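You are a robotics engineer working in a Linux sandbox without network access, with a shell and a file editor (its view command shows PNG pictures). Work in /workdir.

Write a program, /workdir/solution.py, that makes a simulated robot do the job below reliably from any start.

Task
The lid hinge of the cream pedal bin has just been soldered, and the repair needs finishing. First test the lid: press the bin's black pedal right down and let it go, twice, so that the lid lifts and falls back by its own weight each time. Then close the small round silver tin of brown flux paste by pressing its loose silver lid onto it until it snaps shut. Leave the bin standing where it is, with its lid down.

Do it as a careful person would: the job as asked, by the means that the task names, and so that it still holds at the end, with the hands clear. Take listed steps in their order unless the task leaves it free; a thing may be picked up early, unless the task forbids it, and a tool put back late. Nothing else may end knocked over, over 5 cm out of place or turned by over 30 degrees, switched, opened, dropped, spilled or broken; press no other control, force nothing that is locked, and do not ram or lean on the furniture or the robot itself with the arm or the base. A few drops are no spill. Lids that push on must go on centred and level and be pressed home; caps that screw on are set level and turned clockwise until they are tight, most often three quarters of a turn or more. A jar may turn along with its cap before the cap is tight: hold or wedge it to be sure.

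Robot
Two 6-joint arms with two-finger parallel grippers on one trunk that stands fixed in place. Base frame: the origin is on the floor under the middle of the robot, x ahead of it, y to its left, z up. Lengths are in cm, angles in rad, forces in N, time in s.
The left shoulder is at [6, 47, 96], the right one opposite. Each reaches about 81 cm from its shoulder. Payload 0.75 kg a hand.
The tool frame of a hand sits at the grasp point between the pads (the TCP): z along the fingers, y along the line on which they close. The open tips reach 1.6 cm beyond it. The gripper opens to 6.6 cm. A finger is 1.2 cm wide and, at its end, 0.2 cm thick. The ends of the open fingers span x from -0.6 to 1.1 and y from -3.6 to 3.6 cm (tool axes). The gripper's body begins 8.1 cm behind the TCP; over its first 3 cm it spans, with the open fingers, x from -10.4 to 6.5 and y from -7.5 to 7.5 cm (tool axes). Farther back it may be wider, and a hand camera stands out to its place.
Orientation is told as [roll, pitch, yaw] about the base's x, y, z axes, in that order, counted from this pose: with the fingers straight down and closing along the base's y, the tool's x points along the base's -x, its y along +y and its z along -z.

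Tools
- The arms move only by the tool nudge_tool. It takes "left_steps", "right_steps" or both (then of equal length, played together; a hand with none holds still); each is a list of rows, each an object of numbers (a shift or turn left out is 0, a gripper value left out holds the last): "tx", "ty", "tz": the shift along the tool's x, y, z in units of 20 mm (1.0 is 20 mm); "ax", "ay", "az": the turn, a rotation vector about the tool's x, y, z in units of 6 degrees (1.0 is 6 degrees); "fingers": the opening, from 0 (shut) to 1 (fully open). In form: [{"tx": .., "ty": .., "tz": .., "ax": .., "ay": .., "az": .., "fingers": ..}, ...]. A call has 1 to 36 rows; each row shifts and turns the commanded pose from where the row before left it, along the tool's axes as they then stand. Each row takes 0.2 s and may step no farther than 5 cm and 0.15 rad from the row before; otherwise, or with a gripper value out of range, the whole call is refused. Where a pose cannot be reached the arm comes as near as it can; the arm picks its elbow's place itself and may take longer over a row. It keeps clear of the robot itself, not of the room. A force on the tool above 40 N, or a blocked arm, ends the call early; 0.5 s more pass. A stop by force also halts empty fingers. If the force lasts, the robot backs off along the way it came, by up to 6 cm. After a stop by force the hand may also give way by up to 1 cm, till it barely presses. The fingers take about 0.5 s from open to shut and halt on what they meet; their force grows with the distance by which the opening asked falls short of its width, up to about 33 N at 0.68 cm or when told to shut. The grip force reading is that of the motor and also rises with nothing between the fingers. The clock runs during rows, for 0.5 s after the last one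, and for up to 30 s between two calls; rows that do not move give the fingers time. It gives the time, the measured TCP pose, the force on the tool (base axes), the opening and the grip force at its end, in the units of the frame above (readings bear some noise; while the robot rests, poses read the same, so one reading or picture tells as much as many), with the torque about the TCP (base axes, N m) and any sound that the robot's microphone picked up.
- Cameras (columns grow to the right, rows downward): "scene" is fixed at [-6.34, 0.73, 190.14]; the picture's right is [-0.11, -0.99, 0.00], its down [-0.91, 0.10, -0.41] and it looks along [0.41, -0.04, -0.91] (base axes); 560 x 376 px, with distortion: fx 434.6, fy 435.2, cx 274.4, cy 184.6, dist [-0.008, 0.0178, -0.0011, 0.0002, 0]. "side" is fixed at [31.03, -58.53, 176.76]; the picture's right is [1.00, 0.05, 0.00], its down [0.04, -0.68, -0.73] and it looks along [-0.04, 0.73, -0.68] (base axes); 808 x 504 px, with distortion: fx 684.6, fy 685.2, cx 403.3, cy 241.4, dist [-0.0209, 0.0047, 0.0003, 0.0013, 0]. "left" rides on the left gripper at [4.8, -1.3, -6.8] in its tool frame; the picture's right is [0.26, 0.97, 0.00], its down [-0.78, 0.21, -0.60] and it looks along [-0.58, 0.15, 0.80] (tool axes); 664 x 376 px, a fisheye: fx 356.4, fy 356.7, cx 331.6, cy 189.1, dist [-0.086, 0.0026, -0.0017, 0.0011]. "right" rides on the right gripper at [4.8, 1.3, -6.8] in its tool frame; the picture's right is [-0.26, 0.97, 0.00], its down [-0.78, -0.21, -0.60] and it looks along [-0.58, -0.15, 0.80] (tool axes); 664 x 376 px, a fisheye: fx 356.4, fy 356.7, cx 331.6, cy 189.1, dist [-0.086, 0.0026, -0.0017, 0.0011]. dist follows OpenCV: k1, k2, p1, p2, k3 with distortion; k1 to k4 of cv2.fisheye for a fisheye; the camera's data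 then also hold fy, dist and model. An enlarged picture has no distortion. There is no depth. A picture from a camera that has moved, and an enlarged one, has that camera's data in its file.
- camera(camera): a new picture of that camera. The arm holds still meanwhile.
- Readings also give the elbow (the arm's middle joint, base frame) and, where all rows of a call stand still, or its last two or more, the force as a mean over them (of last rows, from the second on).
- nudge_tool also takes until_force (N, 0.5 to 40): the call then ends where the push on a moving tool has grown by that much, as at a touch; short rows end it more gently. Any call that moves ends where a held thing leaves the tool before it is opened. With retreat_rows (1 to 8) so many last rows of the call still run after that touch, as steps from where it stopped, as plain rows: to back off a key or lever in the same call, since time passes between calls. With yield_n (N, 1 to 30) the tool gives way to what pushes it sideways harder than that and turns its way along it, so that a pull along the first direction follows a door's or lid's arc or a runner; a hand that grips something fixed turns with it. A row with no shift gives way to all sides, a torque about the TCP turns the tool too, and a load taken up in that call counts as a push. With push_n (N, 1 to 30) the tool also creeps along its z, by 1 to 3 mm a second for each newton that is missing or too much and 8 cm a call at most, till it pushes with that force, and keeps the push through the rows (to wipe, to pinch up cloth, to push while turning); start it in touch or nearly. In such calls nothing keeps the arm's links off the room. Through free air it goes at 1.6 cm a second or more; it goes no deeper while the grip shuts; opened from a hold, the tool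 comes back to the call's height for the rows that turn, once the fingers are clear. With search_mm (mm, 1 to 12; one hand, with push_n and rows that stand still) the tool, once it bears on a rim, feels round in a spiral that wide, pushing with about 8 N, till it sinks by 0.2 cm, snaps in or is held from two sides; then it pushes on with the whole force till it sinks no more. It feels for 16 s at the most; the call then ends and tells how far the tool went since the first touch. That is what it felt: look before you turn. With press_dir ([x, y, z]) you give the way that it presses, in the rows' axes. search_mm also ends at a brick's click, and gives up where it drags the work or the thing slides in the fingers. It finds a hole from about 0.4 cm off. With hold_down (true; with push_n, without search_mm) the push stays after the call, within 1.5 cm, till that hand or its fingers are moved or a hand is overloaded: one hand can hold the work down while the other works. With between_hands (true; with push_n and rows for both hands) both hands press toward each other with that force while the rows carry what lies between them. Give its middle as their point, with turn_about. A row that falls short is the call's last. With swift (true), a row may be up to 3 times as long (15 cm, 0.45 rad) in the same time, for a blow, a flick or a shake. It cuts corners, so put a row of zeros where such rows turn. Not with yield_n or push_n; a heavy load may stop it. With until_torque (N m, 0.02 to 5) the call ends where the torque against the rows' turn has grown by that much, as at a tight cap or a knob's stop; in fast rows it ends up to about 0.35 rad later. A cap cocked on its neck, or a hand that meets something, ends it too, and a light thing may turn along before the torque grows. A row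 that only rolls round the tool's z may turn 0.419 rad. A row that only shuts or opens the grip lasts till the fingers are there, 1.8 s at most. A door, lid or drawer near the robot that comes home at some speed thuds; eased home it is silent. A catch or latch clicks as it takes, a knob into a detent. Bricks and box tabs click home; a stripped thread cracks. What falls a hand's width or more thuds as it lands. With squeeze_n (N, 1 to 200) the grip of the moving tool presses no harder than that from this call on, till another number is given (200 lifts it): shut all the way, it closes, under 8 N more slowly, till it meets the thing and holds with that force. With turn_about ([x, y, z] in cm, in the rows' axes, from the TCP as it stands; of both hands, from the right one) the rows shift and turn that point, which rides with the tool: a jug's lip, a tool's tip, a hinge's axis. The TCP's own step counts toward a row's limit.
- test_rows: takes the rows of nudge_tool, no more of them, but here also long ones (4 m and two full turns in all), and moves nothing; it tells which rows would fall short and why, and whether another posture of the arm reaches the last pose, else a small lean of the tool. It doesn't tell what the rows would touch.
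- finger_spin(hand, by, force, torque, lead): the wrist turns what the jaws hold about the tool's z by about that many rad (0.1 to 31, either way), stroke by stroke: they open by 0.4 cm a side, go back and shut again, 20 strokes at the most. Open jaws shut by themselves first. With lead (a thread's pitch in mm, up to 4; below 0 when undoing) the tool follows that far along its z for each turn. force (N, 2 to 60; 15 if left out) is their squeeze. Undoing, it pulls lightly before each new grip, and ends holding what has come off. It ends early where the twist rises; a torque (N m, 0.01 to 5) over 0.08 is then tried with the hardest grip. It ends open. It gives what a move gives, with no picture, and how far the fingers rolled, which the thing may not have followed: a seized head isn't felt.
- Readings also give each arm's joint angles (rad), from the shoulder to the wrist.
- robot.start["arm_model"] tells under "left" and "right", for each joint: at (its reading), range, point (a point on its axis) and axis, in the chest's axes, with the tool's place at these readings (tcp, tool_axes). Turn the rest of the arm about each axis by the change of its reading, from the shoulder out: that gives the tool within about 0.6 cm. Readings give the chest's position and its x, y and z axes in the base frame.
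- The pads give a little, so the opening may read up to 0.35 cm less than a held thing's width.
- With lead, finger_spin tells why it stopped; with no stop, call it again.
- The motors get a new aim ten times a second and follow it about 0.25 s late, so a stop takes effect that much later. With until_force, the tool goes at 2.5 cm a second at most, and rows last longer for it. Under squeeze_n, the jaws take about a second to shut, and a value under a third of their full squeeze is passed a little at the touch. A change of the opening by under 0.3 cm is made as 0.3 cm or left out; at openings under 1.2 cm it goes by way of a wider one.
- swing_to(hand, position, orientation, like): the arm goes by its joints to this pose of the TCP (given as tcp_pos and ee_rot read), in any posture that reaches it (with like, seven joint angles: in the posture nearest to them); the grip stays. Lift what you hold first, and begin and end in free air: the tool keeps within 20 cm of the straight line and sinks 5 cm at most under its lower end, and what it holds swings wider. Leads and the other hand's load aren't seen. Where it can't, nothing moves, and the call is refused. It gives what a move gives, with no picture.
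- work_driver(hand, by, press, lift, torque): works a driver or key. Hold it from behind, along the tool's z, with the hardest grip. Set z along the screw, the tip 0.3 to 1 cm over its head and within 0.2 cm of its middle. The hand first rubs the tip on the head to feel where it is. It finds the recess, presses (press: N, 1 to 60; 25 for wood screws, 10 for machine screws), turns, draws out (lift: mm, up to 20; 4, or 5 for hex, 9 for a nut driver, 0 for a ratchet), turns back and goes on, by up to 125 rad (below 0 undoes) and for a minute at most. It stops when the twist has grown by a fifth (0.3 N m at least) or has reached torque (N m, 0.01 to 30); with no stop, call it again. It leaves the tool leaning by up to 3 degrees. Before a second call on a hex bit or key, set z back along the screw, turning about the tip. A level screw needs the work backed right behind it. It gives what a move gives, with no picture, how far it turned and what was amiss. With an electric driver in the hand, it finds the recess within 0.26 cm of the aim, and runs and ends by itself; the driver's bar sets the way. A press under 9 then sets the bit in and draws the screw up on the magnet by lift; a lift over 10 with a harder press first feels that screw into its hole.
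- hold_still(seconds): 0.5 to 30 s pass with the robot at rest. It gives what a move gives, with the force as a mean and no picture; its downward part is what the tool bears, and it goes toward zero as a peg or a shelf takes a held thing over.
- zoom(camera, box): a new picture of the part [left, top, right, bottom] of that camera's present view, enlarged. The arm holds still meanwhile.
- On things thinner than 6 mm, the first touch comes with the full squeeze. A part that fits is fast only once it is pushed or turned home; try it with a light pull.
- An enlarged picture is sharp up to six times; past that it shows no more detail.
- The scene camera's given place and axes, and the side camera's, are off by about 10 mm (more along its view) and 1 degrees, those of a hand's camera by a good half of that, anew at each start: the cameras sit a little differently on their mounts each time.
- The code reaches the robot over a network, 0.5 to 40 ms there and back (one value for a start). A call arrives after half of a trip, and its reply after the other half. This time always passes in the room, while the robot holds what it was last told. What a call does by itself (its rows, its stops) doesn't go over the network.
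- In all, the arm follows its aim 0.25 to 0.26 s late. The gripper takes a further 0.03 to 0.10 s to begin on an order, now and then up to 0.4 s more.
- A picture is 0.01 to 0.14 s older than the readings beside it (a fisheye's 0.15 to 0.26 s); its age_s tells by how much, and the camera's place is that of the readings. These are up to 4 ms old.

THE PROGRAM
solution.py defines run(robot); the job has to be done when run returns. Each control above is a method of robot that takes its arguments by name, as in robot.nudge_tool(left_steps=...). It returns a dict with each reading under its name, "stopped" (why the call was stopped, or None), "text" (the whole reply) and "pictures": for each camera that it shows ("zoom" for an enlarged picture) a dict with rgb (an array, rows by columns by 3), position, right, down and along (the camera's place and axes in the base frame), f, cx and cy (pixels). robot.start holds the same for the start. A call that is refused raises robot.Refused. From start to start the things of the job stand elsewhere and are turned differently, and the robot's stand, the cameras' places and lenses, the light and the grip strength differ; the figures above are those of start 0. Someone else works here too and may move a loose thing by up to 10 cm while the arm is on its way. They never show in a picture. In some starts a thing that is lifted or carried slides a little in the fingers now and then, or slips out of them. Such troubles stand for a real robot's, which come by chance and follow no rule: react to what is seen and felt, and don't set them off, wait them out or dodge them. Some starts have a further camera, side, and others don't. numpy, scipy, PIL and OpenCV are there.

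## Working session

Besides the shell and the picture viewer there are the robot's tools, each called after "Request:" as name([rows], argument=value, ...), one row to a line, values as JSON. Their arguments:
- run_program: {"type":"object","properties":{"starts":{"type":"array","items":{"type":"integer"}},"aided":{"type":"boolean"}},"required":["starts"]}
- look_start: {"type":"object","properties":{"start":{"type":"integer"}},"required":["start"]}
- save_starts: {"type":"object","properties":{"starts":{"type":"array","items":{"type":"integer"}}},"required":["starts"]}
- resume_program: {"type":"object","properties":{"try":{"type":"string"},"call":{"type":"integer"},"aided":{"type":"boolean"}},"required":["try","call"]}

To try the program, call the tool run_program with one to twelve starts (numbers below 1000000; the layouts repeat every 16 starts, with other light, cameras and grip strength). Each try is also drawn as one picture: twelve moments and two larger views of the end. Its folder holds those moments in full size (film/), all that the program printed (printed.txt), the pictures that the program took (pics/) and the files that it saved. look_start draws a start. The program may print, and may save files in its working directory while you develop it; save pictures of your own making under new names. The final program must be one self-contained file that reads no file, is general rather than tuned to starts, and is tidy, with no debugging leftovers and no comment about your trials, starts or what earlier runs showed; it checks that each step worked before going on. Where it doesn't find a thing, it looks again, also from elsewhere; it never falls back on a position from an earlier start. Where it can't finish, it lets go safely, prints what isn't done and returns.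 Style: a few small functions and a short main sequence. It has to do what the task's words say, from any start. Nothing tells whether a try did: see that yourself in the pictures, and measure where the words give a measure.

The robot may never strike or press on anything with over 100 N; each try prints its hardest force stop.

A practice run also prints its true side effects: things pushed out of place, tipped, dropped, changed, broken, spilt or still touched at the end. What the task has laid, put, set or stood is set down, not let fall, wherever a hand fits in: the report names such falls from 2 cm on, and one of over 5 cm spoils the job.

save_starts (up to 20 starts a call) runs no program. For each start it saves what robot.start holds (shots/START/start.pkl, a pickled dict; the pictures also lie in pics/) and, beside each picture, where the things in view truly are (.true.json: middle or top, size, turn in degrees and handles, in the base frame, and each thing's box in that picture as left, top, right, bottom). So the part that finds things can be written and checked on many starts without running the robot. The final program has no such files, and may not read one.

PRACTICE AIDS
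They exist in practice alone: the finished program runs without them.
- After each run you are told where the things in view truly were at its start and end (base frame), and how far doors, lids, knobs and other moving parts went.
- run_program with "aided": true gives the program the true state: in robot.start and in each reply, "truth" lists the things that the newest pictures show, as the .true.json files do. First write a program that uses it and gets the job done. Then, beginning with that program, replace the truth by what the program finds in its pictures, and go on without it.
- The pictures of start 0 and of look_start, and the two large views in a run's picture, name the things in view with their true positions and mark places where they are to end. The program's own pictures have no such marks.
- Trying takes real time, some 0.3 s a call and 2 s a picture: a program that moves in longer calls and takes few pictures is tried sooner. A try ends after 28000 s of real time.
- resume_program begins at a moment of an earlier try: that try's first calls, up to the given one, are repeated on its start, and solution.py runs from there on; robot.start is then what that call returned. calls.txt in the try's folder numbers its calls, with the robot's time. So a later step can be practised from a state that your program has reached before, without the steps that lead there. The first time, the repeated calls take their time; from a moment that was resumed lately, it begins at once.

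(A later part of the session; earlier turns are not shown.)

View /workdir/dev/m0.png

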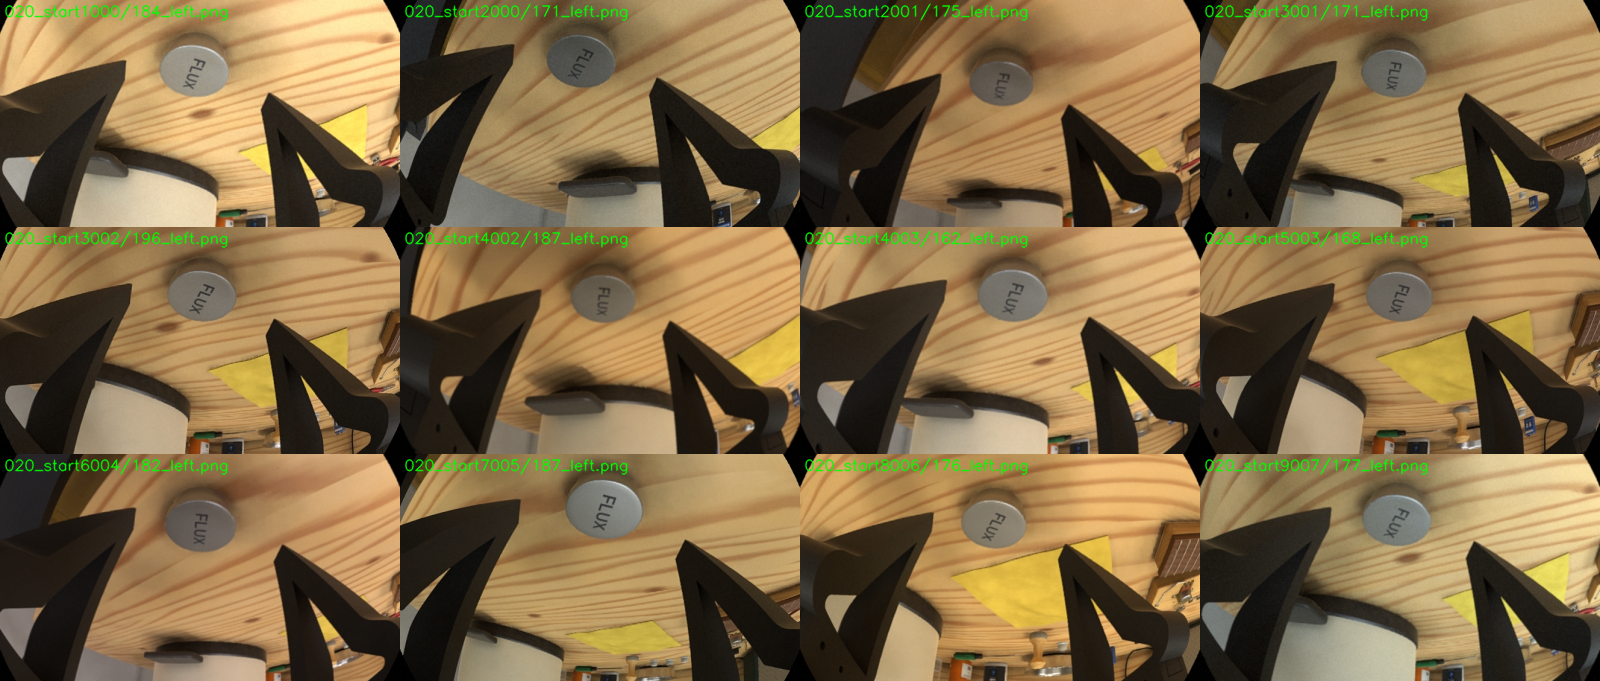

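Request:
run_program(starts=[16005,16007,16012,16014,32005,32007,32012,32014,48001,48003,48006,48010])

```text
start 16005: the program ran to its end; ended at 162 s after 176 calls; force stops 0; side effects: none; picture: runs/021_start16005/film.png
truly, at the start (base frame, cm): pedal middle [45.5, -8.1, 94.0], turned to -0.0 degrees (shut 0.0, open 6.0); flux tin middle [34.6, 13.7, 90.8], turned 52.0 degrees; flux tin lid middle [41.0, 23.0, 90.4], turned -90.0 degrees; pedal bin middle [60.0, -12.0, 107.3], turned -105.0 degrees; pedal bin lid middle [59.9, -12.0, 126.4], turned to -0.0 degrees (shut 0.0, open 94.0); white jig wire middle [59.9, 31.3, 92.0], turned to 12.0 degrees (shut -8.0, open 22.0); yellow polishing cloth middle [60.3, 15.7, 90.2], its own corners [[51.3, 21.6, 90.2], [54.3, 6.4, 90.3], [69.0, 10.3, 90.4], [66.3, 24.9, 90.3]], 97% lying open; potentiometer wiring jig middle [61.5, 35.0, 91.6], turned -81.0 degrees
truly, at the end (base frame, cm): pedal middle [45.6, -8.1, 94.0], turned to -0.0 degrees (shut 0.0, open 6.0); flux tin middle [26.8, 10.0, 90.8], turned 46.0 degrees; loose guitar neck middle [52.4, 56.5, 91.2], turned -89.0 degrees; white jig wire middle [59.9, 31.3, 92.0], turned to 12.0 degrees (shut -8.0, open 22.0); potentiometer wiring jig middle [61.5, 35.0, 91.6], turned -81.0 degrees; flux tin lid middle [26.8, 10.0, 91.6], turned -115.0 degrees
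truly, parts that move: pedal turns from 0 (shut) to 6 (open) degrees: -0 at the start, -0 to 6.5 on the way, -0 at the end; pedal bin lid turns from 0 (shut) to 94 (open) degrees: -0 at the start, -0 to 36.1 on the way, -0 at the end; white jig wire turns from -8 (shut) to 22 (open) degrees: 12 at the start, 12 to 12 on the way, 12 at the end; red pliers handle turns from 0 (shut) to 32 (open) degrees: -0 at the start, -0 to -0 on the way, -0 at the end
Trouble: the tin is not where it was seen.
Done: the bin's lid is tested twice and the tin is snapped shut.

start 16007: the program ran to its end; ended at 151 s after 168 calls; force stops 0; side effects: none; picture: runs/021_start16007/film.png
truly, at the start (base frame, cm): pedal middle [45.5, -3.1, 94.0], turned to -0.0 degrees (shut 0.0, open 6.0); flux tin middle [46.1, 16.8, 90.8], turned 60.0 degrees; flux tin lid middle [41.0, 28.0, 90.4], turned -90.0 degrees; yellow polishing cloth middle [60.3, 20.7, 90.2], its own corners [[51.3, 26.6, 90.2], [54.3, 11.4, 90.3], [69.0, 15.3, 90.4], [66.3, 29.9, 90.3]], 97% lying open; potentiometer wiring jig middle [61.5, 40.0, 91.6], turned -81.0 degrees; loose guitar neck middle [52.4, 61.5, 91.2], turned -89.0 degrees
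truly, at the end (base frame, cm): pedal middle [45.4, -3.4, 94.0], turned to -0.0 degrees (shut 0.0, open 6.0); flux tin middle [39.9, 17.9, 90.8], turned 63.0 degrees; loose guitar neck middle [52.4, 61.5, 91.2], turned -89.0 degrees; flux tin lid middle [39.9, 17.9, 91.6], turned -101.0 degrees; white jig wire middle [59.9, 36.3, 92.0], turned to 12.0 degrees (shut -8.0, open 22.0); potentiometer wiring jig middle [61.5, 40.0, 91.6], turned -81.0 degrees; spare machine head middle [67.9, 48.5, 91.7], turned -70.0 degrees
truly, parts that move: pedal turns from 0 (shut) to 6 (open) degrees: -0 at the start, -0 to 6.5 on the way, -0 at the end; pedal bin lid turns from 0 (shut) to 94 (open) degrees: -0 at the start, -0 to 42.1 on the way, -0 at the end; white jig wire turns from -8 (shut) to 22 (open) degrees: 12 at the start, 12 to 12 on the way, 12 at the end; red pliers handle turns from 0 (shut) to 32 (open) degrees: -0 at the start, -0 to -0 on the way, -0 at the end
Trouble: the tin is not where it was seen.
Done: the bin's lid is tested twice and the tin is snapped shut.

start 16012: the program ran to its end; ended at 133 s after 152 calls; force stops 0; side effects: none; picture: runs/021_start16012/film.png
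truly, at the start (base frame, cm): pedal middle [45.5, -3.1, 94.0], turned to -0.0 degrees (shut 0.0, open 6.0); flux tin middle [34.3, 20.7, 90.8], turned -101.0 degrees; flux tin lid middle [41.0, 28.0, 90.4], turned -90.0 degrees; white jig wire middle [59.9, 36.3, 92.0], turned to 12.0 degrees (shut -8.0, open 22.0); yellow polishing cloth middle [60.3, 20.7, 90.2], its own corners [[51.3, 26.6, 90.2], [54.2, 11.5, 90.3], [69.0, 15.3, 90.4], [66.3, 29.9, 90.3]], 97% lying open; potentiometer wiring jig middle [61.5, 40.0, 91.6], turned -81.0 degrees
truly, at the end (base frame, cm): pedal middle [45.5, -3.1, 94.0], turned to -0.0 degrees (shut 0.0, open 6.0); flux tin middle [34.1, 20.8, 90.8], turned -104.0 degrees; loose guitar neck middle [52.4, 61.5, 91.2], turned -89.0 degrees; flux tin lid middle [34.1, 20.8, 91.6], turned -96.0 degrees; white jig wire middle [59.9, 36.3, 92.0], turned to 12.0 degrees (shut -8.0, open 22.0); potentiometer wiring jig middle [61.5, 40.0, 91.6], turned -81.0 degrees
truly, parts that move: pedal turns from 0 (shut) to 6 (open) degrees: -0 at the start, -0 to 6.5 on the way, -0 at the end; white jig wire turns from -8 (shut) to 22 (open) degrees: 12 at the start, 12 to 12 on the way, 12 at the end; pedal bin lid turns from 0 (shut) to 94 (open) degrees: -0 at the start, -0 to 28.5 on the way, -0 at the end; red pliers handle turns from 0 (shut) to 32 (open) degrees: -0 at the start, -0 to -0 on the way, -0 at the end
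Done: the bin's lid is tested twice and the tin is snapped shut.

start 16014: the program ran to its end; ended at 166 s after 185 calls; force stops 0; side effects: none; picture: runs/021_start16014/film.png
truly, at the start (base frame, cm): pedal middle [45.5, -8.1, 94.0], turned to -0.0 degrees (shut 0.0, open 6.0); flux tin middle [31.7, 11.9, 90.8], turned 46.0 degrees; flux tin lid middle [41.0, 23.0, 90.4], turned -90.0 degrees; white jig wire middle [59.9, 31.3, 92.0], turned to 12.0 degrees (shut -8.0, open 22.0); yellow polishing cloth middle [60.3, 15.7, 90.2], its own corners [[51.3, 21.6, 90.2], [54.2, 6.5, 90.3], [69.0, 10.3, 90.4], [66.3, 24.9, 90.3]], 97% lying open; potentiometer wiring jig middle [61.5, 35.0, 91.6], turned -81.0 degrees; pedal bin middle [60.0, -12.0, 107.3], turned -105.0 degrees; pedal bin lid middle [59.9, -12.0, 126.4], turned to -0.0 degrees (shut 0.0, open 94.0); loose guitar neck middle [52.4, 56.5, 91.2], turned -89.0 degrees; spare machine head middle [68.6, 28.0, 91.7], turned -150.0 degrees; spare machine head middle [67.9, 43.5, 91.7], turned -70.0 degrees; spare machine head middle [70.7, 40.3, 91.7], turned 50.0 degrees; felt wax dauber middle [73.0, 13.0, 93.1], turned -90.0 degrees
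truly, at the end (base frame, cm): pedal middle [45.5, -8.1, 94.0], turned to -0.0 degrees (shut 0.0, open 6.0); flux tin middle [31.8, 4.9, 90.8], turned 34.0 degrees; loose guitar neck middle [52.4, 56.5, 91.2], turned -89.0 degrees; white jig wire middle [59.9, 31.3, 92.0], turned to 12.0 degrees (shut -8.0, open 22.0); potentiometer wiring jig middle [61.5, 35.0, 91.6], turned -81.0 degrees
truly, parts that move: pedal turns from 0 (shut) to 6 (open) degrees: -0 at the start, -0 to 6.5 on the way, -0 at the end; white jig wire turns from -8 (shut) to 22 (open) degrees: 12 at the start, 12 to 12 on the way, 12 at the end; pedal bin lid turns from 0 (shut) to 94 (open) degrees: -0 at the start, -0 to 36.2 on the way, -0 at the end; red pliers handle turns from 0 (shut) to 32 (open) degrees: -0 at the start, -0 to -0 on the way, -0 at the end
Trouble: the tin is not where it was seen.
Done: the bin's lid is tested twice and the tin is snapped shut.

start 32005: the program ran to its end; ended at 160 s after 178 calls; force stops 0; side effects: none; picture: runs/021_start32005/film.png
truly, at the start (base frame, cm): pedal middle [45.5, -8.1, 94.0], turned to -0.0 degrees (shut 0.0, open 6.0); flux tin middle [34.6, 13.7, 90.8], turned 53.0 degrees; flux tin lid middle [41.0, 23.0, 90.4], turned -90.0 degrees; pedal bin middle [60.0, -12.0, 107.3], turned -105.0 degrees; pedal bin lid middle [59.9, -12.0, 126.4], turned to -0.0 degrees (shut 0.0, open 94.0); white jig wire middle [59.9, 31.3, 92.0], turned to 12.0 degrees (shut -8.0, open 22.0); potentiometer wiring jig middle [61.5, 35.0, 91.6], turned -81.0 degrees; yellow polishing cloth middle [60.3, 15.7, 90.2], its own corners [[51.3, 21.6, 90.2], [54.2, 6.5, 90.3], [69.0, 10.3, 90.4], [66.3, 24.9,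 90.3]], 97% lying open; loose guitar neck middle [52.4, 56.5, 91.2], turned -89.0 degrees; spare machine head middle [68.6, 28.0, 91.7], turned -150.0 degrees
truly, at the end (base frame, cm): pedal middle [45.5, -8.1, 94.0], turned to -0.0 degrees (shut 0.0, open 6.0); flux tin middle [36.8, 9.3, 90.8], turned 63.0 degrees; loose guitar neck middle [52.4, 56.5, 91.2], turned -89.0 degrees; white jig wire middle [59.9, 31.3, 92.0], turned to 12.0 degrees (shut -8.0, open 22.0); potentiometer wiring jig middle [61.5, 35.0, 91.6], turned -81.0 degrees; spare machine head middle [67.9, 43.5, 91.7], turned -70.0 degrees
truly, parts that move: pedal turns from 0 (shut) to 6 (open) degrees: -0 at the start, -0 to 6.5 on the way, -0 at the end; pedal bin lid turns from 0 (shut) to 94 (open) degrees: -0 at the start, -0 to 30.7 on the way, -0 at the end; white jig wire turns from -8 (shut) to 22 (open) degrees: 12 at the start, 12 to 12 on the way, 12 at the end; red pliers handle turns from 0 (shut) to 32 (open) degrees: -0 at the start, -0 to -0 on the way, -0 at the end
Trouble: the tin is not where it was seen.
Done: the bin's lid is tested twice and the tin is snapped shut.

start 32007: the program ran to its end; ended at 135 s after 153 calls; force stops 0; side effects: none; picture: runs/021_start32007/film.png
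truly, at the start (base frame, cm): pedal middle [45.5, -3.1, 94.0], turned to -0.0 degrees (shut 0.0, open 6.0); flux tin middle [46.1, 16.8, 90.8], turned 60.0 degrees; flux tin lid middle [41.0, 28.0, 90.4], turned -90.0 degrees; white jig wire middle [59.9, 36.3, 92.0], turned to 12.0 degrees (shut -8.0, open 22.0); potentiometer wiring jig middle [61.5, 40.0, 91.6], turned -81.0 degrees; loose guitar neck middle [52.4, 61.5, 91.2], turned -89.0 degrees; yellow polishing cloth middle [60.3, 20.7, 90.2], its own corners [[51.3, 26.6, 90.2], [54.2, 11.5, 90.3], [69.0, 15.3, 90.4], [66.3, 29.9, 90.3]], 97% lying open; spare machine head middle [68.6, 33.0, 91.7], turned -150.0 degrees; spare machine head middle [67.9, 48.5, 91.7], turned -70.0 degrees; spare machine head middle [70.7, 45.3, 91.7], turned 50.0 degrees; red pliers handle middle [74.1, 39.5, 90.5], turned to -0.0 degrees (shut 0.0, open 32.0); red pliers middle [75.7, 40.0, 90.5], turned -98.0 degrees; felt wax dauber middle [73.0, 18.0, 93.1], turned -90.0 degrees
truly, at the end (base frame, cm): pedal middle [45.5, -3.2, 94.0], turned to -0.0 degrees (shut 0.0, open 6.0); flux tin middle [45.9, 17.0, 90.8], turned 59.0 degrees; loose guitar neck middle [52.4, 61.5, 91.2], turned -89.0 degrees; white jig wire middle [59.9, 36.3, 92.0], turned to 12.0 degrees (shut -8.0, open 22.0); potentiometer wiring jig middle [61.5, 40.0, 91.6], turned -81.0 degrees; flux tin lid middle [45.9, 17.0, 91.6], turned -97.0 degrees; spare machine head middle [67.9, 48.5, 91.7], turned -70.0 degrees
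truly, parts that move: pedal turns from 0 (shut) to 6 (open) degrees: -0 at the start, -0 to 6.5 on the way, -0 at the end; white jig wire turns from -8 (shut) to 22 (open) degrees: 12 at the start, 12 to 12 on the way, 12 at the end; red pliers handle turns from 0 (shut) to 32 (open) degrees: -0 at the start, -0 to -0 on the way, -0 at the end; pedal bin lid turns from 0 (shut) to 94 (open) degrees: -0 at the start, -0 to 40.1 on the way, -0 at the end
Done: the bin's lid is tested twice and the tin is snapped shut.

start 32012: the program ran to its end; ended at 143 s after 162 calls; force stops 0; side effects: none; picture: runs/021_start32012/film.png
truly, at the start (base frame, cm): pedal middle [45.5, -3.1, 94.0], turned to -0.0 degrees (shut 0.0, open 6.0); flux tin middle [34.3, 20.7, 90.8], turned -101.0 degrees; flux tin lid middle [41.0, 28.0, 90.4], turned -90.0 degrees; pedal bin middle [60.0, -7.0, 107.3], turned -105.0 degrees; pedal bin lid middle [59.9, -7.0, 126.4], turned to -0.0 degrees (shut 0.0, open 94.0); white jig wire middle [59.9, 36.3, 92.0], turned to 12.0 degrees (shut -8.0, open 22.0); yellow polishing cloth middle [60.3, 20.7, 90.2], its own corners [[51.3, 26.6, 90.2], [54.3, 11.4, 90.3], [69.0, 15.3, 90.4], [66.3, 29.9, 90.3]], 97% lying open; potentiometer wiring jig middle [61.5, 40.0, 91.6], turned -81.0 degrees; loose guitar neck middle [52.4, 61.5, 91.2], turned -89.0 degrees; spare machine head middle [68.6, 33.0, 91.7], turned -150.0 degrees
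truly, at the end (base frame, cm): pedal middle [45.6, -3.0, 94.0], turned to -0.0 degrees (shut 0.0, open 6.0); flux tin middle [34.1, 20.7, 90.8], turned -101.0 degrees; loose guitar neck middle [52.4, 61.5, 91.2], turned -89.0 degrees; flux tin lid middle [34.1, 20.7, 91.6], turned -105.0 degrees; white jig wire middle [59.9, 36.3, 92.0], turned to 12.0 degrees (shut -8.0, open 22.0); potentiometer wiring jig middle [61.5, 40.0, 91.6], turned -81.0 degrees
truly, parts that move: pedal turns from 0 (shut) to 6 (open) degrees: -0 at the start, -0 to 6.5 on the way, -0 at the end; pedal bin lid turns from 0 (shut) to 94 (open) degrees: -0 at the start, -0 to 35.6 on the way, -0 at the end; white jig wire turns from -8 (shut) to 22 (open) degrees: 12 at the start, 12 to 12 on the way, 12 at the end; red pliers handle turns from 0 (shut) to 32 (open) degrees: -0 at the start, -0 to -0 on the way, -0 at the end
Done: the bin's lid is tested twice and the tin is snapped shut.

start 32014: the program ran to its end; ended at 157 s after 169 calls; force stops 0; side effects: none; picture: runs/021_start32014/film.png
truly, at the start (base frame, cm): pedal middle [45.5, -8.1, 94.0], turned to -0.0 degrees (shut 0.0, open 6.0); flux tin middle [31.7, 11.9, 90.8], turned 46.0 degrees; flux tin lid middle [41.0, 23.0, 90.4], turned -90.0 degrees; white jig wire middle [59.9, 31.3, 92.0], turned to 12.0 degrees (shut -8.0, open 22.0); potentiometer wiring jig middle [61.5, 35.0, 91.6], turned -81.0 degrees; yellow polishing cloth middle [60.3, 15.7, 90.2], its own corners [[51.3, 21.6, 90.2], [54.2, 6.5, 90.3], [69.0, 10.3, 90.4], [66.3, 24.9, 90.3]], 97% lying open; loose guitar neck middle [52.4, 56.5, 91.2], turned -89.0 degrees; spare machine head middle [68.6, 28.0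, 91.7], turned -150.0 degrees; spare machine head middle [67.9, 43.5, 91.7], turned -70.0 degrees
truly, at the end (base frame, cm): pedal middle [45.5, -8.1, 94.0], turned to -0.0 degrees (shut 0.0, open 6.0); flux tin middle [29.9, 3.7, 90.8], turned 51.0 degrees; loose guitar neck middle [52.4, 56.5, 91.2], turned -89.0 degrees; white jig wire middle [59.9, 31.3, 92.0], turned to 12.0 degrees (shut -8.0, open 22.0); potentiometer wiring jig middle [61.5, 35.0, 91.6], turned -81.0 degrees
truly, parts that move: pedal turns from 0 (shut) to 6 (open) degrees: -0 at the start, -0 to 6.5 on the way, -0 at the end; white jig wire turns from -8 (shut) to 22 (open) degrees: 12 at the start, 12 to 12 on the way, 12 at the end; pedal bin lid turns from 0 (shut) to 94 (open) degrees: -0 at the start, -0 to 43 on the way, -0 at the end; red pliers handle turns from 0 (shut) to 32 (open) degrees: -0 at the start, -0 to -0 on the way, -0 at the end
Trouble: the tin is not where it was seen.
Done: the bin's lid is tested twice and the tin is snapped shut.

start 48001: the program ran to its end; ended at 150 s after 168 calls; force stops 0; side effects: none; picture: runs/021_start48001/film.png
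truly, at the start (base frame, cm): pedal middle [45.5, -3.1, 94.0], turned to -0.0 degrees (shut 0.0, open 6.0); flux tin middle [28.4, 17.5, 90.8], turned 101.0 degrees; flux tin lid middle [41.0, 28.0, 90.4], turned -90.0 degrees; white jig wire middle [59.9, 36.3, 92.0], turned to 12.0 degrees (shut -8.0, open 22.0); potentiometer wiring jig middle [61.5, 40.0, 91.6], turned -81.0 degrees; yellow polishing cloth middle [60.3, 20.7, 90.2], its own corners [[51.3, 26.6, 90.2], [54.2, 11.5, 90.3], [69.0, 15.3, 90.4], [66.3, 29.9, 90.3]], 97% lying open; loose guitar neck middle [52.4, 61.5, 91.2], turned -89.0 degrees; spare machine head middle [68.6, 33.0, 91.7], turned -150.0 degrees; spare machine head middle [67.9, 48.5, 91.7], turned -70.0 degrees
truly, at the end (base frame, cm): pedal middle [45.4, -3.3, 94.0], turned to -0.0 degrees (shut 0.0, open 6.0); flux tin middle [38.0, 15.5, 90.8], turned 101.0 degrees; loose guitar neck middle [52.4, 61.5, 91.2], turned -89.0 degrees; white jig wire middle [59.9, 36.3, 92.0], turned to 12.0 degrees (shut -8.0, open 22.0); potentiometer wiring jig middle [61.5, 40.0, 91.6], turned -81.0 degrees; flux tin lid middle [38.0, 15.5, 91.6], turned -105.0 degrees; spare machine head middle [67.9, 48.5, 91.7], turned -70.0 degrees
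truly, parts that move: pedal turns from 0 (shut) to 6 (open) degrees: -0 at the start, -0 to 6.5 on the way, -0 at the end; white jig wire turns from -8 (shut) to 22 (open) degrees: 12 at the start, 12 to 12 on the way, 12 at the end; pedal bin lid turns from 0 (shut) to 94 (open) degrees: -0 at the start, -0 to 32.3 on the way, -0 at the end; red pliers handle turns from 0 (shut) to 32 (open) degrees: -0 at the start, -0 to -0 on the way, -0 at the end
Trouble: the tin is not where it was seen.
Done: the bin's lid is tested twice and the tin is snapped shut.

start 48003: the program ran to its end; ended at 150 s after 162 calls; force stops 0; side effects: none; picture: runs/021_start48003/film.png
truly, at the start (base frame, cm): pedal middle [50.5, -8.1, 94.0], turned to -0.0 degrees (shut 0.0, open 6.0); flux tin middle [41.8, 7.8, 90.8], turned 98.0 degrees; flux tin lid middle [46.0, 23.0, 90.4], turned -90.0 degrees; yellow polishing cloth middle [65.3, 15.7, 90.2], its own corners [[56.3, 21.6, 90.2], [59.2, 6.5, 90.3], [74.0, 10.3, 90.4], [71.3, 24.9, 90.3]], 97% lying open
truly, at the end (base frame, cm): pedal middle [50.6, -8.1, 94.0], turned to -0.0 degrees (shut 0.0, open 6.0); flux tin middle [45.6, 11.9, 90.8], turned 96.0 degrees; loose guitar neck middle [57.4, 56.5, 91.2], turned -89.0 degrees; white jig wire middle [64.9, 31.3, 92.0], turned to 12.0 degrees (shut -8.0, open 22.0); flux tin lid middle [45.6, 11.9, 91.6], turned -98.0 degrees; potentiometer wiring jig middle [66.5, 35.0, 91.6], turned -81.0 degrees
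truly, parts that move: pedal turns from 0 (shut) to 6 (open) degrees: -0 at the start, -0 to 6.5 on the way, -0 at the end; white jig wire turns from -8 (shut) to 22 (open) degrees: 12 at the start, 12 to 12 on the way, 12 at the end; pedal bin lid turns from 0 (shut) to 94 (open) degrees: -0 at the start, -0 to 27.9 on the way, -0 at the end; red pliers handle turns from 0 (shut) to 32 (open) degrees: -0 at the start, -0 to -0 on the way, -0 at the end
Trouble: the tin is not where it was seen.
Done: the bin's lid is tested twice and the tin is snapped shut.

start 48006: the program ran to its end; ended at 144 s after 159 calls; force stops 0; side effects: none; picture: runs/021_start48006/film.png
truly, at the start (base frame, cm): pedal middle [45.5, 1.9, 94.0], turned to -0.0 degrees (shut 0.0, open 6.0); flux tin middle [47.7, 23.2, 90.8], turned 52.0 degrees; flux tin lid middle [41.0, 33.0, 90.4], turned -90.0 degrees; yellow polishing cloth middle [60.3, 25.7, 90.2], its own corners [[51.3, 31.6, 90.2], [54.2, 16.5, 90.3], [69.0, 20.3, 90.4], [66.3, 34.9, 90.3]], 97% lying open; white jig wire middle [59.9, 41.3, 92.0], turned to 12.0 degrees (shut -8.0, open 22.0); pedal bin lid middle [59.9, -2.0, 126.4], turned to -0.0 degrees (shut 0.0, open 94.0); potentiometer wiring jig middle [61.5, 45.0, 91.6], turned -81.0 degrees
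truly, at the end (base frame, cm): pedal middle [45.5, 1.9, 94.0], turned to -0.0 degrees (shut 0.0, open 6.0); flux tin middle [47.5, 23.3, 90.8], turned 52.0 degrees; loose guitar neck middle [52.4, 66.5, 91.2], turned -89.0 degrees; flux tin lid middle [47.5, 23.3, 91.6], turned -99.0 degrees; white jig wire middle [59.9, 41.3, 92.0], turned to 12.0 degrees (shut -8.0, open 22.0); potentiometer wiring jig middle [61.5, 45.0, 91.6], turned -81.0 degrees; yellow polishing cloth middle [60.3, 25.7, 90.2], its own corners [[51.3, 31.6, 90.2], [54.2, 16.5, 90.3], [69.0, 20.3, 90.4], [66.3, 34.9, 90.3]], 97% lying open; spare machine head middle [67.9, 53.5, 91.7], turned -70.0 degrees
truly, parts that move: pedal turns from 0 (shut) to 6 (open) degrees: -0 at the start, -0 to 6.5 on the way, -0 at the end; white jig wire turns from -8 (shut) to 22 (open) degrees: 12 at the start, 12 to 12 on the way, 12 at the end; pedal bin lid turns from 0 (shut) to 94 (open) degrees: -0 at the start, -0 to 36.2 on the way, -0 at the end; red pliers handle turns from 0 (shut) to 32 (open) degrees: -0 at the start, -0 to -0 on the way, -0 at the end
Done: the bin's lid is tested twice and the tin is snapped shut.

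start 48010: the program ran to its end; ended at 148 s after 173 calls; force stops 0; side effects: none; picture: runs/021_start48010/film.png
truly, at the start (base frame, cm): pedal middle [45.5, 1.9, 94.0], turned to -0.0 degrees (shut 0.0, open 6.0); flux tin middle [46.0, 26.5, 90.8], turned 156.0 degrees; flux tin lid middle [41.0, 33.0, 90.4], turned -90.0 degrees; white jig wire middle [59.9, 41.3, 92.0], turned to 12.0 degrees (shut -8.0, open 22.0); potentiometer wiring jig middle [61.5, 45.0, 91.6], turned -81.0 degrees; loose guitar neck middle [52.4, 66.5, 91.2], turned -89.0 degrees; yellow polishing cloth middle [60.3, 25.7, 90.2], its own corners [[51.3, 31.6, 90.2], [54.2, 16.5, 90.3], [69.0, 20.3, 90.4], [66.3, 34.9, 90.3]], 97% lying open; spare machine head middle [68.6, 38.0, 91.7], turned -150.0 degrees; spare machine head middle [67.9, 53.5, 91.7], turned -70.0 degrees; spare machine head middle [70.7, 50.3, 91.7], turned 50.0 degrees; red pliers handle middle [74.1, 44.5, 90.5], turned to -0.0 degrees (shut 0.0, open 32.0); red pliers middle [75.7, 45.0, 90.5], turned -98.0 degrees
truly, at the end (base frame, cm): pedal middle [45.5, 1.9, 94.0], turned to -0.0 degrees (shut 0.0, open 6.0); flux tin middle [38.1, 21.8, 90.8], turned 143.0 degrees; flux tin lid middle [38.1, 21.8, 91.6], turned -105.0 degrees; loose guitar neck middle [52.4, 66.5, 91.2], turned -89.0 degrees; white jig wire middle [59.9, 41.3, 92.0], turned to 12.0 degrees (shut -8.0, open 22.0); potentiometer wiring jig middle [61.5, 45.0, 91.6], turned -81.0 degrees; yellow polishing cloth middle [60.3, 25.7, 90.2], its own corners [[51.3, 31.6, 90.2], [54.2, 16.5, 90.3], [69.0, 20.3, 90.4], [66.3, 34.9, 90.3]], 97% lying open
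truly, parts that move: pedal turns from 0 (shut) to 6 (open) degrees: -0 at the start, -0 to 6.5 on the way, -0 at the end; white jig wire turns from -8 (shut) to 22 (open) degrees: 12 at the start, 12 to 12 on the way, 12 at the end; red pliers handle turns from 0 (shut) to 32 (open) degrees: -0 at the start, -0 to -0 on the way, -0 at the end; pedal bin lid turns from 0 (shut) to 94 (open) degrees: -0 at the start, -0 to 31.9 on the way, -0 at the end
Trouble: the tin is not where it was seen.
Done: the bin's lid is tested twice and the tin is snapped shut.
```

```bash
cd /workdir && cmp solution.py runs/020_start4002/solution.py && sed -n 1,380p solution.py
```

```text
"""Test the pedal bin's lid twice, then press the loose lid onto the flux tin.

The fixed cameras tell roughly where things are. Near a thing, the hand camera measures it
against the fingertips by its known outline, so that the arm's own errors drop out.
Lengths are in cm, angles in rad, forces in N.
"""
from collections import namedtuple
from contextlib import suppress
from itertools import chain, product

import cv2
import numpy as np
from scipy.ndimage import gaussian_filter1d
from scipy.spatial.transform import Rotation

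Pose = namedtuple("Pose", "at axes")  # a thing's pose is that of the middle of its top

UP = np.array([0.0, 0.0, 1.0])

# The bench and the sizes of the things. "lid" is the tin's lid.
BENCH = 90.1
WORK_MIDDLE, WORK_HALF = np.array([42.0, 0.0, BENCH]), (26, 60)  # the part of it within reach
HEIGHT = {"lid": 0.7, "tin": 1.5, "pedal": 4.4}
RADIUS = {"lid": 2.05, "tin": 1.86, "bin": 12.5}  # of the top edge
LID_WIDTH = 4.25
PEDAL_HALF = np.array([2.25, 4.55])  # its x points away from the bin
PEDAL_TO_BIN = 15.0

# The hand, in tool axes.
FINGERS_DOWN = np.diag([-1.0, 1.0, -1.0])
TIP = np.array([0.3, 0.0, 1.6])  # the point between the fingertips; the next three count from it
WRIST = np.array([0.0, 0.0, -21.6])
HAND_BODY = np.array([[-10.7, 4, -10], [-10.7, -4, -10], [0, 7.5, -10], [0, -7.5, -10]])
OPEN_FINGERS = np.array([[0, 3.6, 0], [0, -3.6, 0]])

# The way of working.
SURVEY = [(26, 12, -0.78, 0.55), (26, 25, -0.6, 0.5), (21, 25, 0, 0), (21, 10, 0, 0),
          (21, 40, 0, 0)]  # the left hand's lookouts (x, y, yaw, tilt); mirrored for the right
PEDAL_VIEWS = [(10, 17, 0.26), (2, 11, 0.44), (-0.5, 6, 0.73)]  # tilted to keep the hand off the bin
TILTS = (0.3, 0.45, 0.6)  # at these the camera sees the tin's rim beneath the held lid
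CARRY = 4.2  # height over the bench
SURE = 0.89  # share of an outline on clear edges that proves a thing
GRID = 6  # pixels per cm in a view from above
ATTEMPTS = 8


class Trouble(Exception):
    """A step did not work."""


# ---------------------------------------------------------------- geometry

def unit(v):
    return v / (np.linalg.norm(v, axis=-1, keepdims=True) + 1e-9)


def flat(v):
    return np.asarray(v) * [1.0, 1.0, 0.0]


def apart(a, b):
    return np.linalg.norm(flat(a - b), axis=-1)


def turn(vector):
    return Rotation.from_rotvec(vector).as_matrix()


def heading(yaw):
    return np.array([np.cos(yaw), np.sin(yaw), 0])


def bearing(way):
    return np.arctan2(way[1], way[0])


def slant(pose):
    return apart(pose.axes[:, 2], UP)


def righting(pose):
    """The turn that lays a thing level."""
    return turn(np.cross(pose.axes[:, 2], UP))


def project(picture, points):
    """Pixels of points given in the base frame."""
    x, y, z = ((points - picture["position"]) @ picture[axis] for axis in ("right", "down", "along"))
    k, off_axis = picture.get("dist", np.zeros(5)), np.hypot(x, y) + 1e-9
    if picture.get("model") == "fisheye":
        r = np.arctan2(off_axis, z)
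        r = r * np.polyval([k[3], k[2], k[1], k[0], 1], r * r)
    else:
        r = off_axis / np.maximum(z, 0.1)
        r = r * np.polyval([k[1], k[0], 1], r * r)
    return np.stack([x, y], -1) * (picture["f"] * r / off_axis)[..., None] + [picture["cx"], picture["cy"]]


def pixels_per_cm(picture, point):
    return picture["f"] / np.linalg.norm(point - picture["position"])


def sample(image, pixels, border=cv2.BORDER_REPLICATE):
    return cv2.remap(image, pixels.astype(np.float32), None, cv2.INTER_LINEAR, borderMode=border)


def in_sight(picture, pixels):
    """Which pixels lie in the picture and are not hidden by the hand or what it holds."""
    clear = picture.get("clear", np.ones(picture["rgb"].shape[:2], np.float32))
    return sample(clear, pixels, cv2.BORDER_CONSTANT) > 0.9


def outline(kind, pose, eye):
    """Points along a thing's edge as seen from eye, anticlockwise from above."""
    angle = np.linspace(0, 2 * np.pi, 90, endpoint=False)
    ring = np.c_[np.cos(angle), np.sin(angle), 0 * angle]
    if kind != "pedal":
        return pose.at + RADIUS[kind] * ring @ pose.axes.T
    rounding, half = 0.9, np.r_[PEDAL_HALF, 1]
    box = ring / np.abs(ring / half).max(1, keepdims=True)
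    core = np.clip(box, rounding - half, half - rounding)
    out = unit(box - core)
    drop = 0.5 + 0.42 * np.tanh(5 * out @ pose.axes.T @ unit(eye - pose.at))
    return pose.at + (core + rounding * out - drop[:, None] * UP) @ pose.axes.T


def finger_edges(gap, length):
    """The two fingers' edges as the hand camera sees them, from TIP in tool axes."""
    back, across = np.linspace(0.15, length, 10)[:, None], np.linspace(0.35, -0.35, 12)[:, None]
    edge = np.vstack([[0.5, 0.12, 0] + back[::-1] * [0.18, 0.51, -1], across * [1, 0, 0],
                      [-0.5, 0, 0] + back * [-0.19, 0, -1]]) + [0, gap / 2, 0]
    return np.array([edge, edge[::-1] * [1, -1, 1]])


# ---------------------------------------------------------------- seeing

def against_wood(picture):
    """The picture's colours as multiples of the bench's, which takes out light and colour cast."""
    rgb = picture["rgb"][::4, ::4].reshape(-1, 3) + 1.0
    warmth = rgb[:, 0] - rgb[:, 2]
    wood = np.median(rgb[warmth >= np.percentile(warmth, 60)], axis=0)
    wood[2] = np.clip(wood[2], 0.42 * wood[0], 0.7 * wood[0])
    return (picture["rgb"] / wood).astype(np.float32)


def greyness(colour):
    return colour[..., 2] - colour[..., 0]


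def silveriness(colour):
    return np.maximum(greyness(colour), 0)


def paleness(colour):
    return (colour[..., 2] + 0.01) / (colour[..., 0] + 0.01)


def darkness(colour):
    return -np.log(colour[..., 0] + 0.2)


def slatiness(colour):
    """High on the pedal, which is darker than the bin and greyer than its own shadow."""
    return darkness(colour) + np.minimum(paleness(colour), 1.6)


def mean_over(image, weights):
    return cv2.filter2D(image, -1, (weights / np.abs(weights).sum()).astype(np.float32))


def patch(half):
    """The x and y of a square's pixels in a view from above, from its middle."""
    return np.mgrid[-half * GRID:half * GRID + 1, -half * GRID:half * GRID + 1] / GRID


def round_score(kind, colour):
    """How well each spot of a view from above matches the pale lid or the brown-filled tin."""
    tone = cv2.GaussianBlur(np.log(colour + 0.15), (0, 0), 0.7)
    slope = np.gradient(tone, axis=0) + 1j * np.gradient(tone, axis=1)
    way = (slope ** 2).sum(2) / ((np.abs(slope) ** 2).sum(2) + 0.003)
    x, y = patch(3)
    r, twice = np.hypot(x, y) / RADIUS[kind], 2 * np.arctan2(y, x)
    band, inside = np.abs(r - 1) < 0.15, mean_over(colour, r < 0.7)
    circle = mean_over(way.real, band * np.cos(twice)) + mean_over(way.imag, band * np.sin(twice))
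    tint = paleness(inside) - 1.1 if kind == "lid" else 1.6 - paleness(inside)
    return circle * np.clip(tint / 0.35, 0, 1) * np.clip(inside.max(2) / 0.25 - 0.6, 0, 1)


def pedal_score(yaw, colour):
    """How well each spot matches an all-dark slab that faces that way from the cream bin."""
    def strip(ahead, aside, deep, wide):
        x, y = patch(9)
        out, along = x * np.cos(yaw) + y * np.sin(yaw), y * np.cos(yaw) - x * np.sin(yaw)
        return np.uint8((np.abs(out - ahead) < deep) & (np.abs(np.abs(along) - aside) < wide))

    slate, pale = (cv2.GaussianBlur(look(colour), (0, 0), 1) for look in (slatiness, paleness))
    grey = np.clip((pale - 1.1) / 0.15, 0, 1)
    slab, before, behind = strip(0, 0, 1.6, 3.8), strip(4.5, 0, 1, 4), strip(-6, 0, 3, 3)
    around = np.max([mean_over(slate, part) for part in (before, strip(-3.7, 0, 1, 3), strip(1, 6, 1.5, 0.8))], 0)
    return ((cv2.erode(slate, slab) - around) * mean_over(grey, slab) * mean_over(1 - grey, before)
            * mean_over(grey, behind))


def candidates(picture, kind, middle, half):
    """The likeliest poses of a thing on a patch of the bench, best first."""
    x, y = np.mgrid[-half[0]:half[0]:1 / GRID, -half[1]:half[1]:1 / GRID]
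    spots = np.stack([middle[0] + x, middle[1] + y, 0 * x + BENCH + HEIGHT[kind]], -1)
    pixels, blur = project(picture, spots), 0.35 * pixels_per_cm(picture, middle) / GRID
    colour = sample(cv2.GaussianBlur(against_wood(picture), (0, 0), blur), pixels)
    yaws = np.radians(np.arange(105, 256, 15)) if kind == "pedal" else [0.0]
    score = np.array([pedal_score(yaw, colour) if kind == "pedal" else round_score(kind, colour)
                      for yaw in yaws]) * in_sight(picture, pixels)
    for _ in range(5):
        best, i, j = np.unravel_index(score.argmax(), score.shape)
        if score[best, i, j] < 0.25:
            return
        yield Pose(spots[i, j], turn(yaws[best] * UP))
        score[:, apart(spots, spots[i, j]) < 4] = 0


def fit_edges(picture, image, shape, spread, reach, slack=0.05, ridge=False):
    """Fit shape(x), a curve in space, to where image falls off outward (or has a ridge).

    spread tells how far x may stray from zero, reach (cm) how far off the curve may begin.
    Gives x, the part of the curve in sight, and the share of that part that lies on a clear edge.
    """
    x, image = np.zeros(len(spread)), cv2.GaussianBlur(image, (0, 0), 0.8)
    scale = pixels_per_cm(picture, shape(x).reshape(-1, 3).mean(0))
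    close = max(1.5, slack * scale)
    for width in np.geomspace(reach * scale, 2 * close, 8):
        curve = project(picture, shape(x))
        normal = unit(np.gradient(curve, axis=-2)).reshape(-1, 2) @ [[0, 1], [-1, 0]]
        curve = curve.reshape(-1, 2)
        steps = np.arange(-width - 6, width + 6, 0.5)
        strips = sample(image, curve[:, None] + steps[:, None] * normal[:, None])
        edge = -gaussian_filter1d(strips, 3, axis=1, order=1 + ridge, truncate=6)[:, 12:-12]
        shift, seen = steps[12:-12][edge.argmax(1)], in_sight(picture, curve[None])[0]
        if seen.mean() < 0.25:
            return x, 0.0, 0.0
        strength = seen * np.clip(edge.max(1) / max(np.median(edge.max(1)[seen]), 0.008), 0, 1)
        slopes = np.array([((project(picture, shape(x + d / 100)).reshape(-1, 2) - curve) * normal).sum(1) * 100
                           for d in np.diag(spread)]).T
        miss = shift
        for _ in range(6):
            weighted = slopes.T * strength / (width ** 2 + (4 * miss) ** 2) * 4
            step = np.linalg.solve(weighted @ slopes + np.eye(len(x)), weighted @ shift - x / spread)
            miss = shift - slopes @ step
        x = x + step * spread
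    return x, seen.mean(), np.mean(((np.abs(miss) < close) & (strength > 0.2))[seen])


def measure(picture, kind, guess, lean=0.1, rise=2.0, expected=True):
    """A thing's pose from its outline near a guess, or None if that outline is not there.

    lean and rise tell how unsure the guess is. Where the thing is expected, less proof will do.
    """
    def moved(x):
        return Pose(guess.at + x[:3], turn(x[3:]) @ guess.axes)

    def shape(x):
        return outline(kind, moved(x), picture["position"])

    colour = against_wood(picture)
    looks = {"pedal": [slatiness, darkness], "lid": [silveriness, darkness], "tin": [greyness]}[kind]
    spread, slack = np.array([2, 2, rise, lean, lean, 0.3]), 0.17 if kind == "pedal" else 0.05
    fits = []
    for look in looks:
        fits += [fit_edges(picture, look(colour), shape, spread, reach, slack, ridge=kind == "tin")
                 for reach in (0.5, 1.0, 2.0)]
        x, seen, share = max(fits, key=lambda fit: fit[2])
        if share > SURE:
            break
    pose = moved(x)
    edge_on = pose.axes[:, 2] @ unit(picture["position"] - pose.at) < 0.3
    proven = share > 0.7 if expected else share > SURE and seen > 0.6
    inside = sample(paleness(colour), project(picture, (shape(x)[None] + pose.at) / 2))
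    return pose if proven and not edge_on and (kind != "lid" or np.median(inside) > 1.1) else None


def spot(picture, kind, middle=WORK_MIDDLE, half=WORK_HALF):
    """A thing's pose on a patch of the bench, or None."""
    return next(filter(None, (measure(picture, kind, guess, expected=False)
                              for guess in candidates(picture, kind, middle, half))), None)


def hide(picture, points):
    """Mark what lies behind these points as out of sight."""
    clear = picture.setdefault("clear", np.ones(picture["rgb"].shape[:2], np.float32))
    hull = cv2.convexHull(np.int32(project(picture, points)))
    cv2.fillConvexPoly(clear, hull, 0)
    cv2.polylines(clear, [hull], True, 0, 8)


# ---------------------------------------------------------------- the hands

def leaning(yaw, tilt):
    """Tool axes with the camera facing yaw and the fingers tilted that way from straight down."""
    return turn(yaw * UP) @ turn([0, -tilt, 0]) @ FINGERS_DOWN


class Hand:
    """One arm with its camera. Its place is that of TIP."""

    def __init__(self, robot, side):
        self.robot, self.side, self.reply = robot, side, robot.start
        self.sign = 1 if side == "left" else -1
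        self.shoulder = np.array([6.0, 47.0 * self.sign, 96.0])
        self.rest = np.array([30.0, 47.0 * self.sign, BENCH + 24])
        self.skew = np.eye(3)  # how the hand is turned against its readings
        self.bench = BENCH  # the bench's height in this arm's readings
        self.mounts = []  # how far the camera was found off its given place, in tool axes
        self.aim = self.as_read()  # the commanded pose
        self.heard = ""

    def reading(self, name):
        return np.array(self.reply[f"{self.side}_{name}"])

    def as_read(self):
        axes = Rotation.from_euler("xyz", self.reading("ee_rot")).as_matrix() @ FINGERS_DOWN
        return Pose(self.reading("tcp_pos") + axes @ TIP, axes)

    @property
    def at(self):
        return self.as_read().at

    @property
    def axes(self):
        return self.as_read().axes @ self.skew

    @property
    def push(self):
        return self.reading("ft_force")[2]

    def holds_lid(self):
        return abs(self.reading("finger_gap") - LID_WIDTH) < 0.4

    def note(self, reply):
        self.reply = {**self.reply, **reply}
        self.heard += str(reply.get("heard", ""))
        return reply

    def wait(self, seconds):
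        self.note(self.robot.hold_still(seconds=seconds))

    def nudge(self, rows):
        reply = self.note(self.robot.nudge_tool(**{f"{self.side}_steps": rows}))
        if reply["stopped"] or "short by" in reply["text"]:
            self.aim = self.as_read()
        if reply["stopped"]:
            raise Trouble(reply["stopped"])

    def fingers(self, opening):
        self.nudge([{"fingers": opening}])

    def move(self, at, axes=None, stride=2.5):
        """Command a straight move. The soft arm ends up to a centimetre off."""
        start, goal = self.aim, Pose(at, self.aim.axes if axes is None else axes @ self.skew.T)
        way = goal.at - start.at - (goal.axes - start.axes) @ TIP
        twist = Rotation.from_matrix(start.axes.T @ goal.axes).as_rotvec()
        count = min(36, 1 + int(max(np.linalg.norm(way) / stride, np.linalg.norm(twist) / 0.1)))
        rows = [np.r_[way @ start.axes @ turn(twist * i / count) / 2, np.degrees(twist) / 6] / count
                for i in range(count)]
        self.aim = goal
        self.nudge([dict(zip(("tx", "ty", "tz", "ax", "ay", "az"), row.tolist())) for row in rows])

    def carry_to(self, place, axes=None):
        """Move slowly and low over the bench, so that nothing could fall far."""
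        self.move(flat(place) + (self.bench + CARRY) * UP, axes, stride=1.2)

    def sink(self, target, tolerance):
        """Creep down onto a place, through a funnel that narrows to the tolerance."""
        for _ in range(80):
            off, height = apart(target, self.at), (self.at - target)[2]
            if off < tolerance and -0.4 < height < 0.06 + 0.03 * max(0, self.push - 8):
                return
            if self.push > 26:
                break
            spare = height - np.clip(3 * (off - tolerance), 0, 1.2)
            down = np.clip(spare, 0, 0.2) + np.clip(spare + 0.25, -0.3, 0)
            self.move(self.aim.at + unit(flat(target - self.at)) * min(0.7 * off, 0.25) - down * UP)
```

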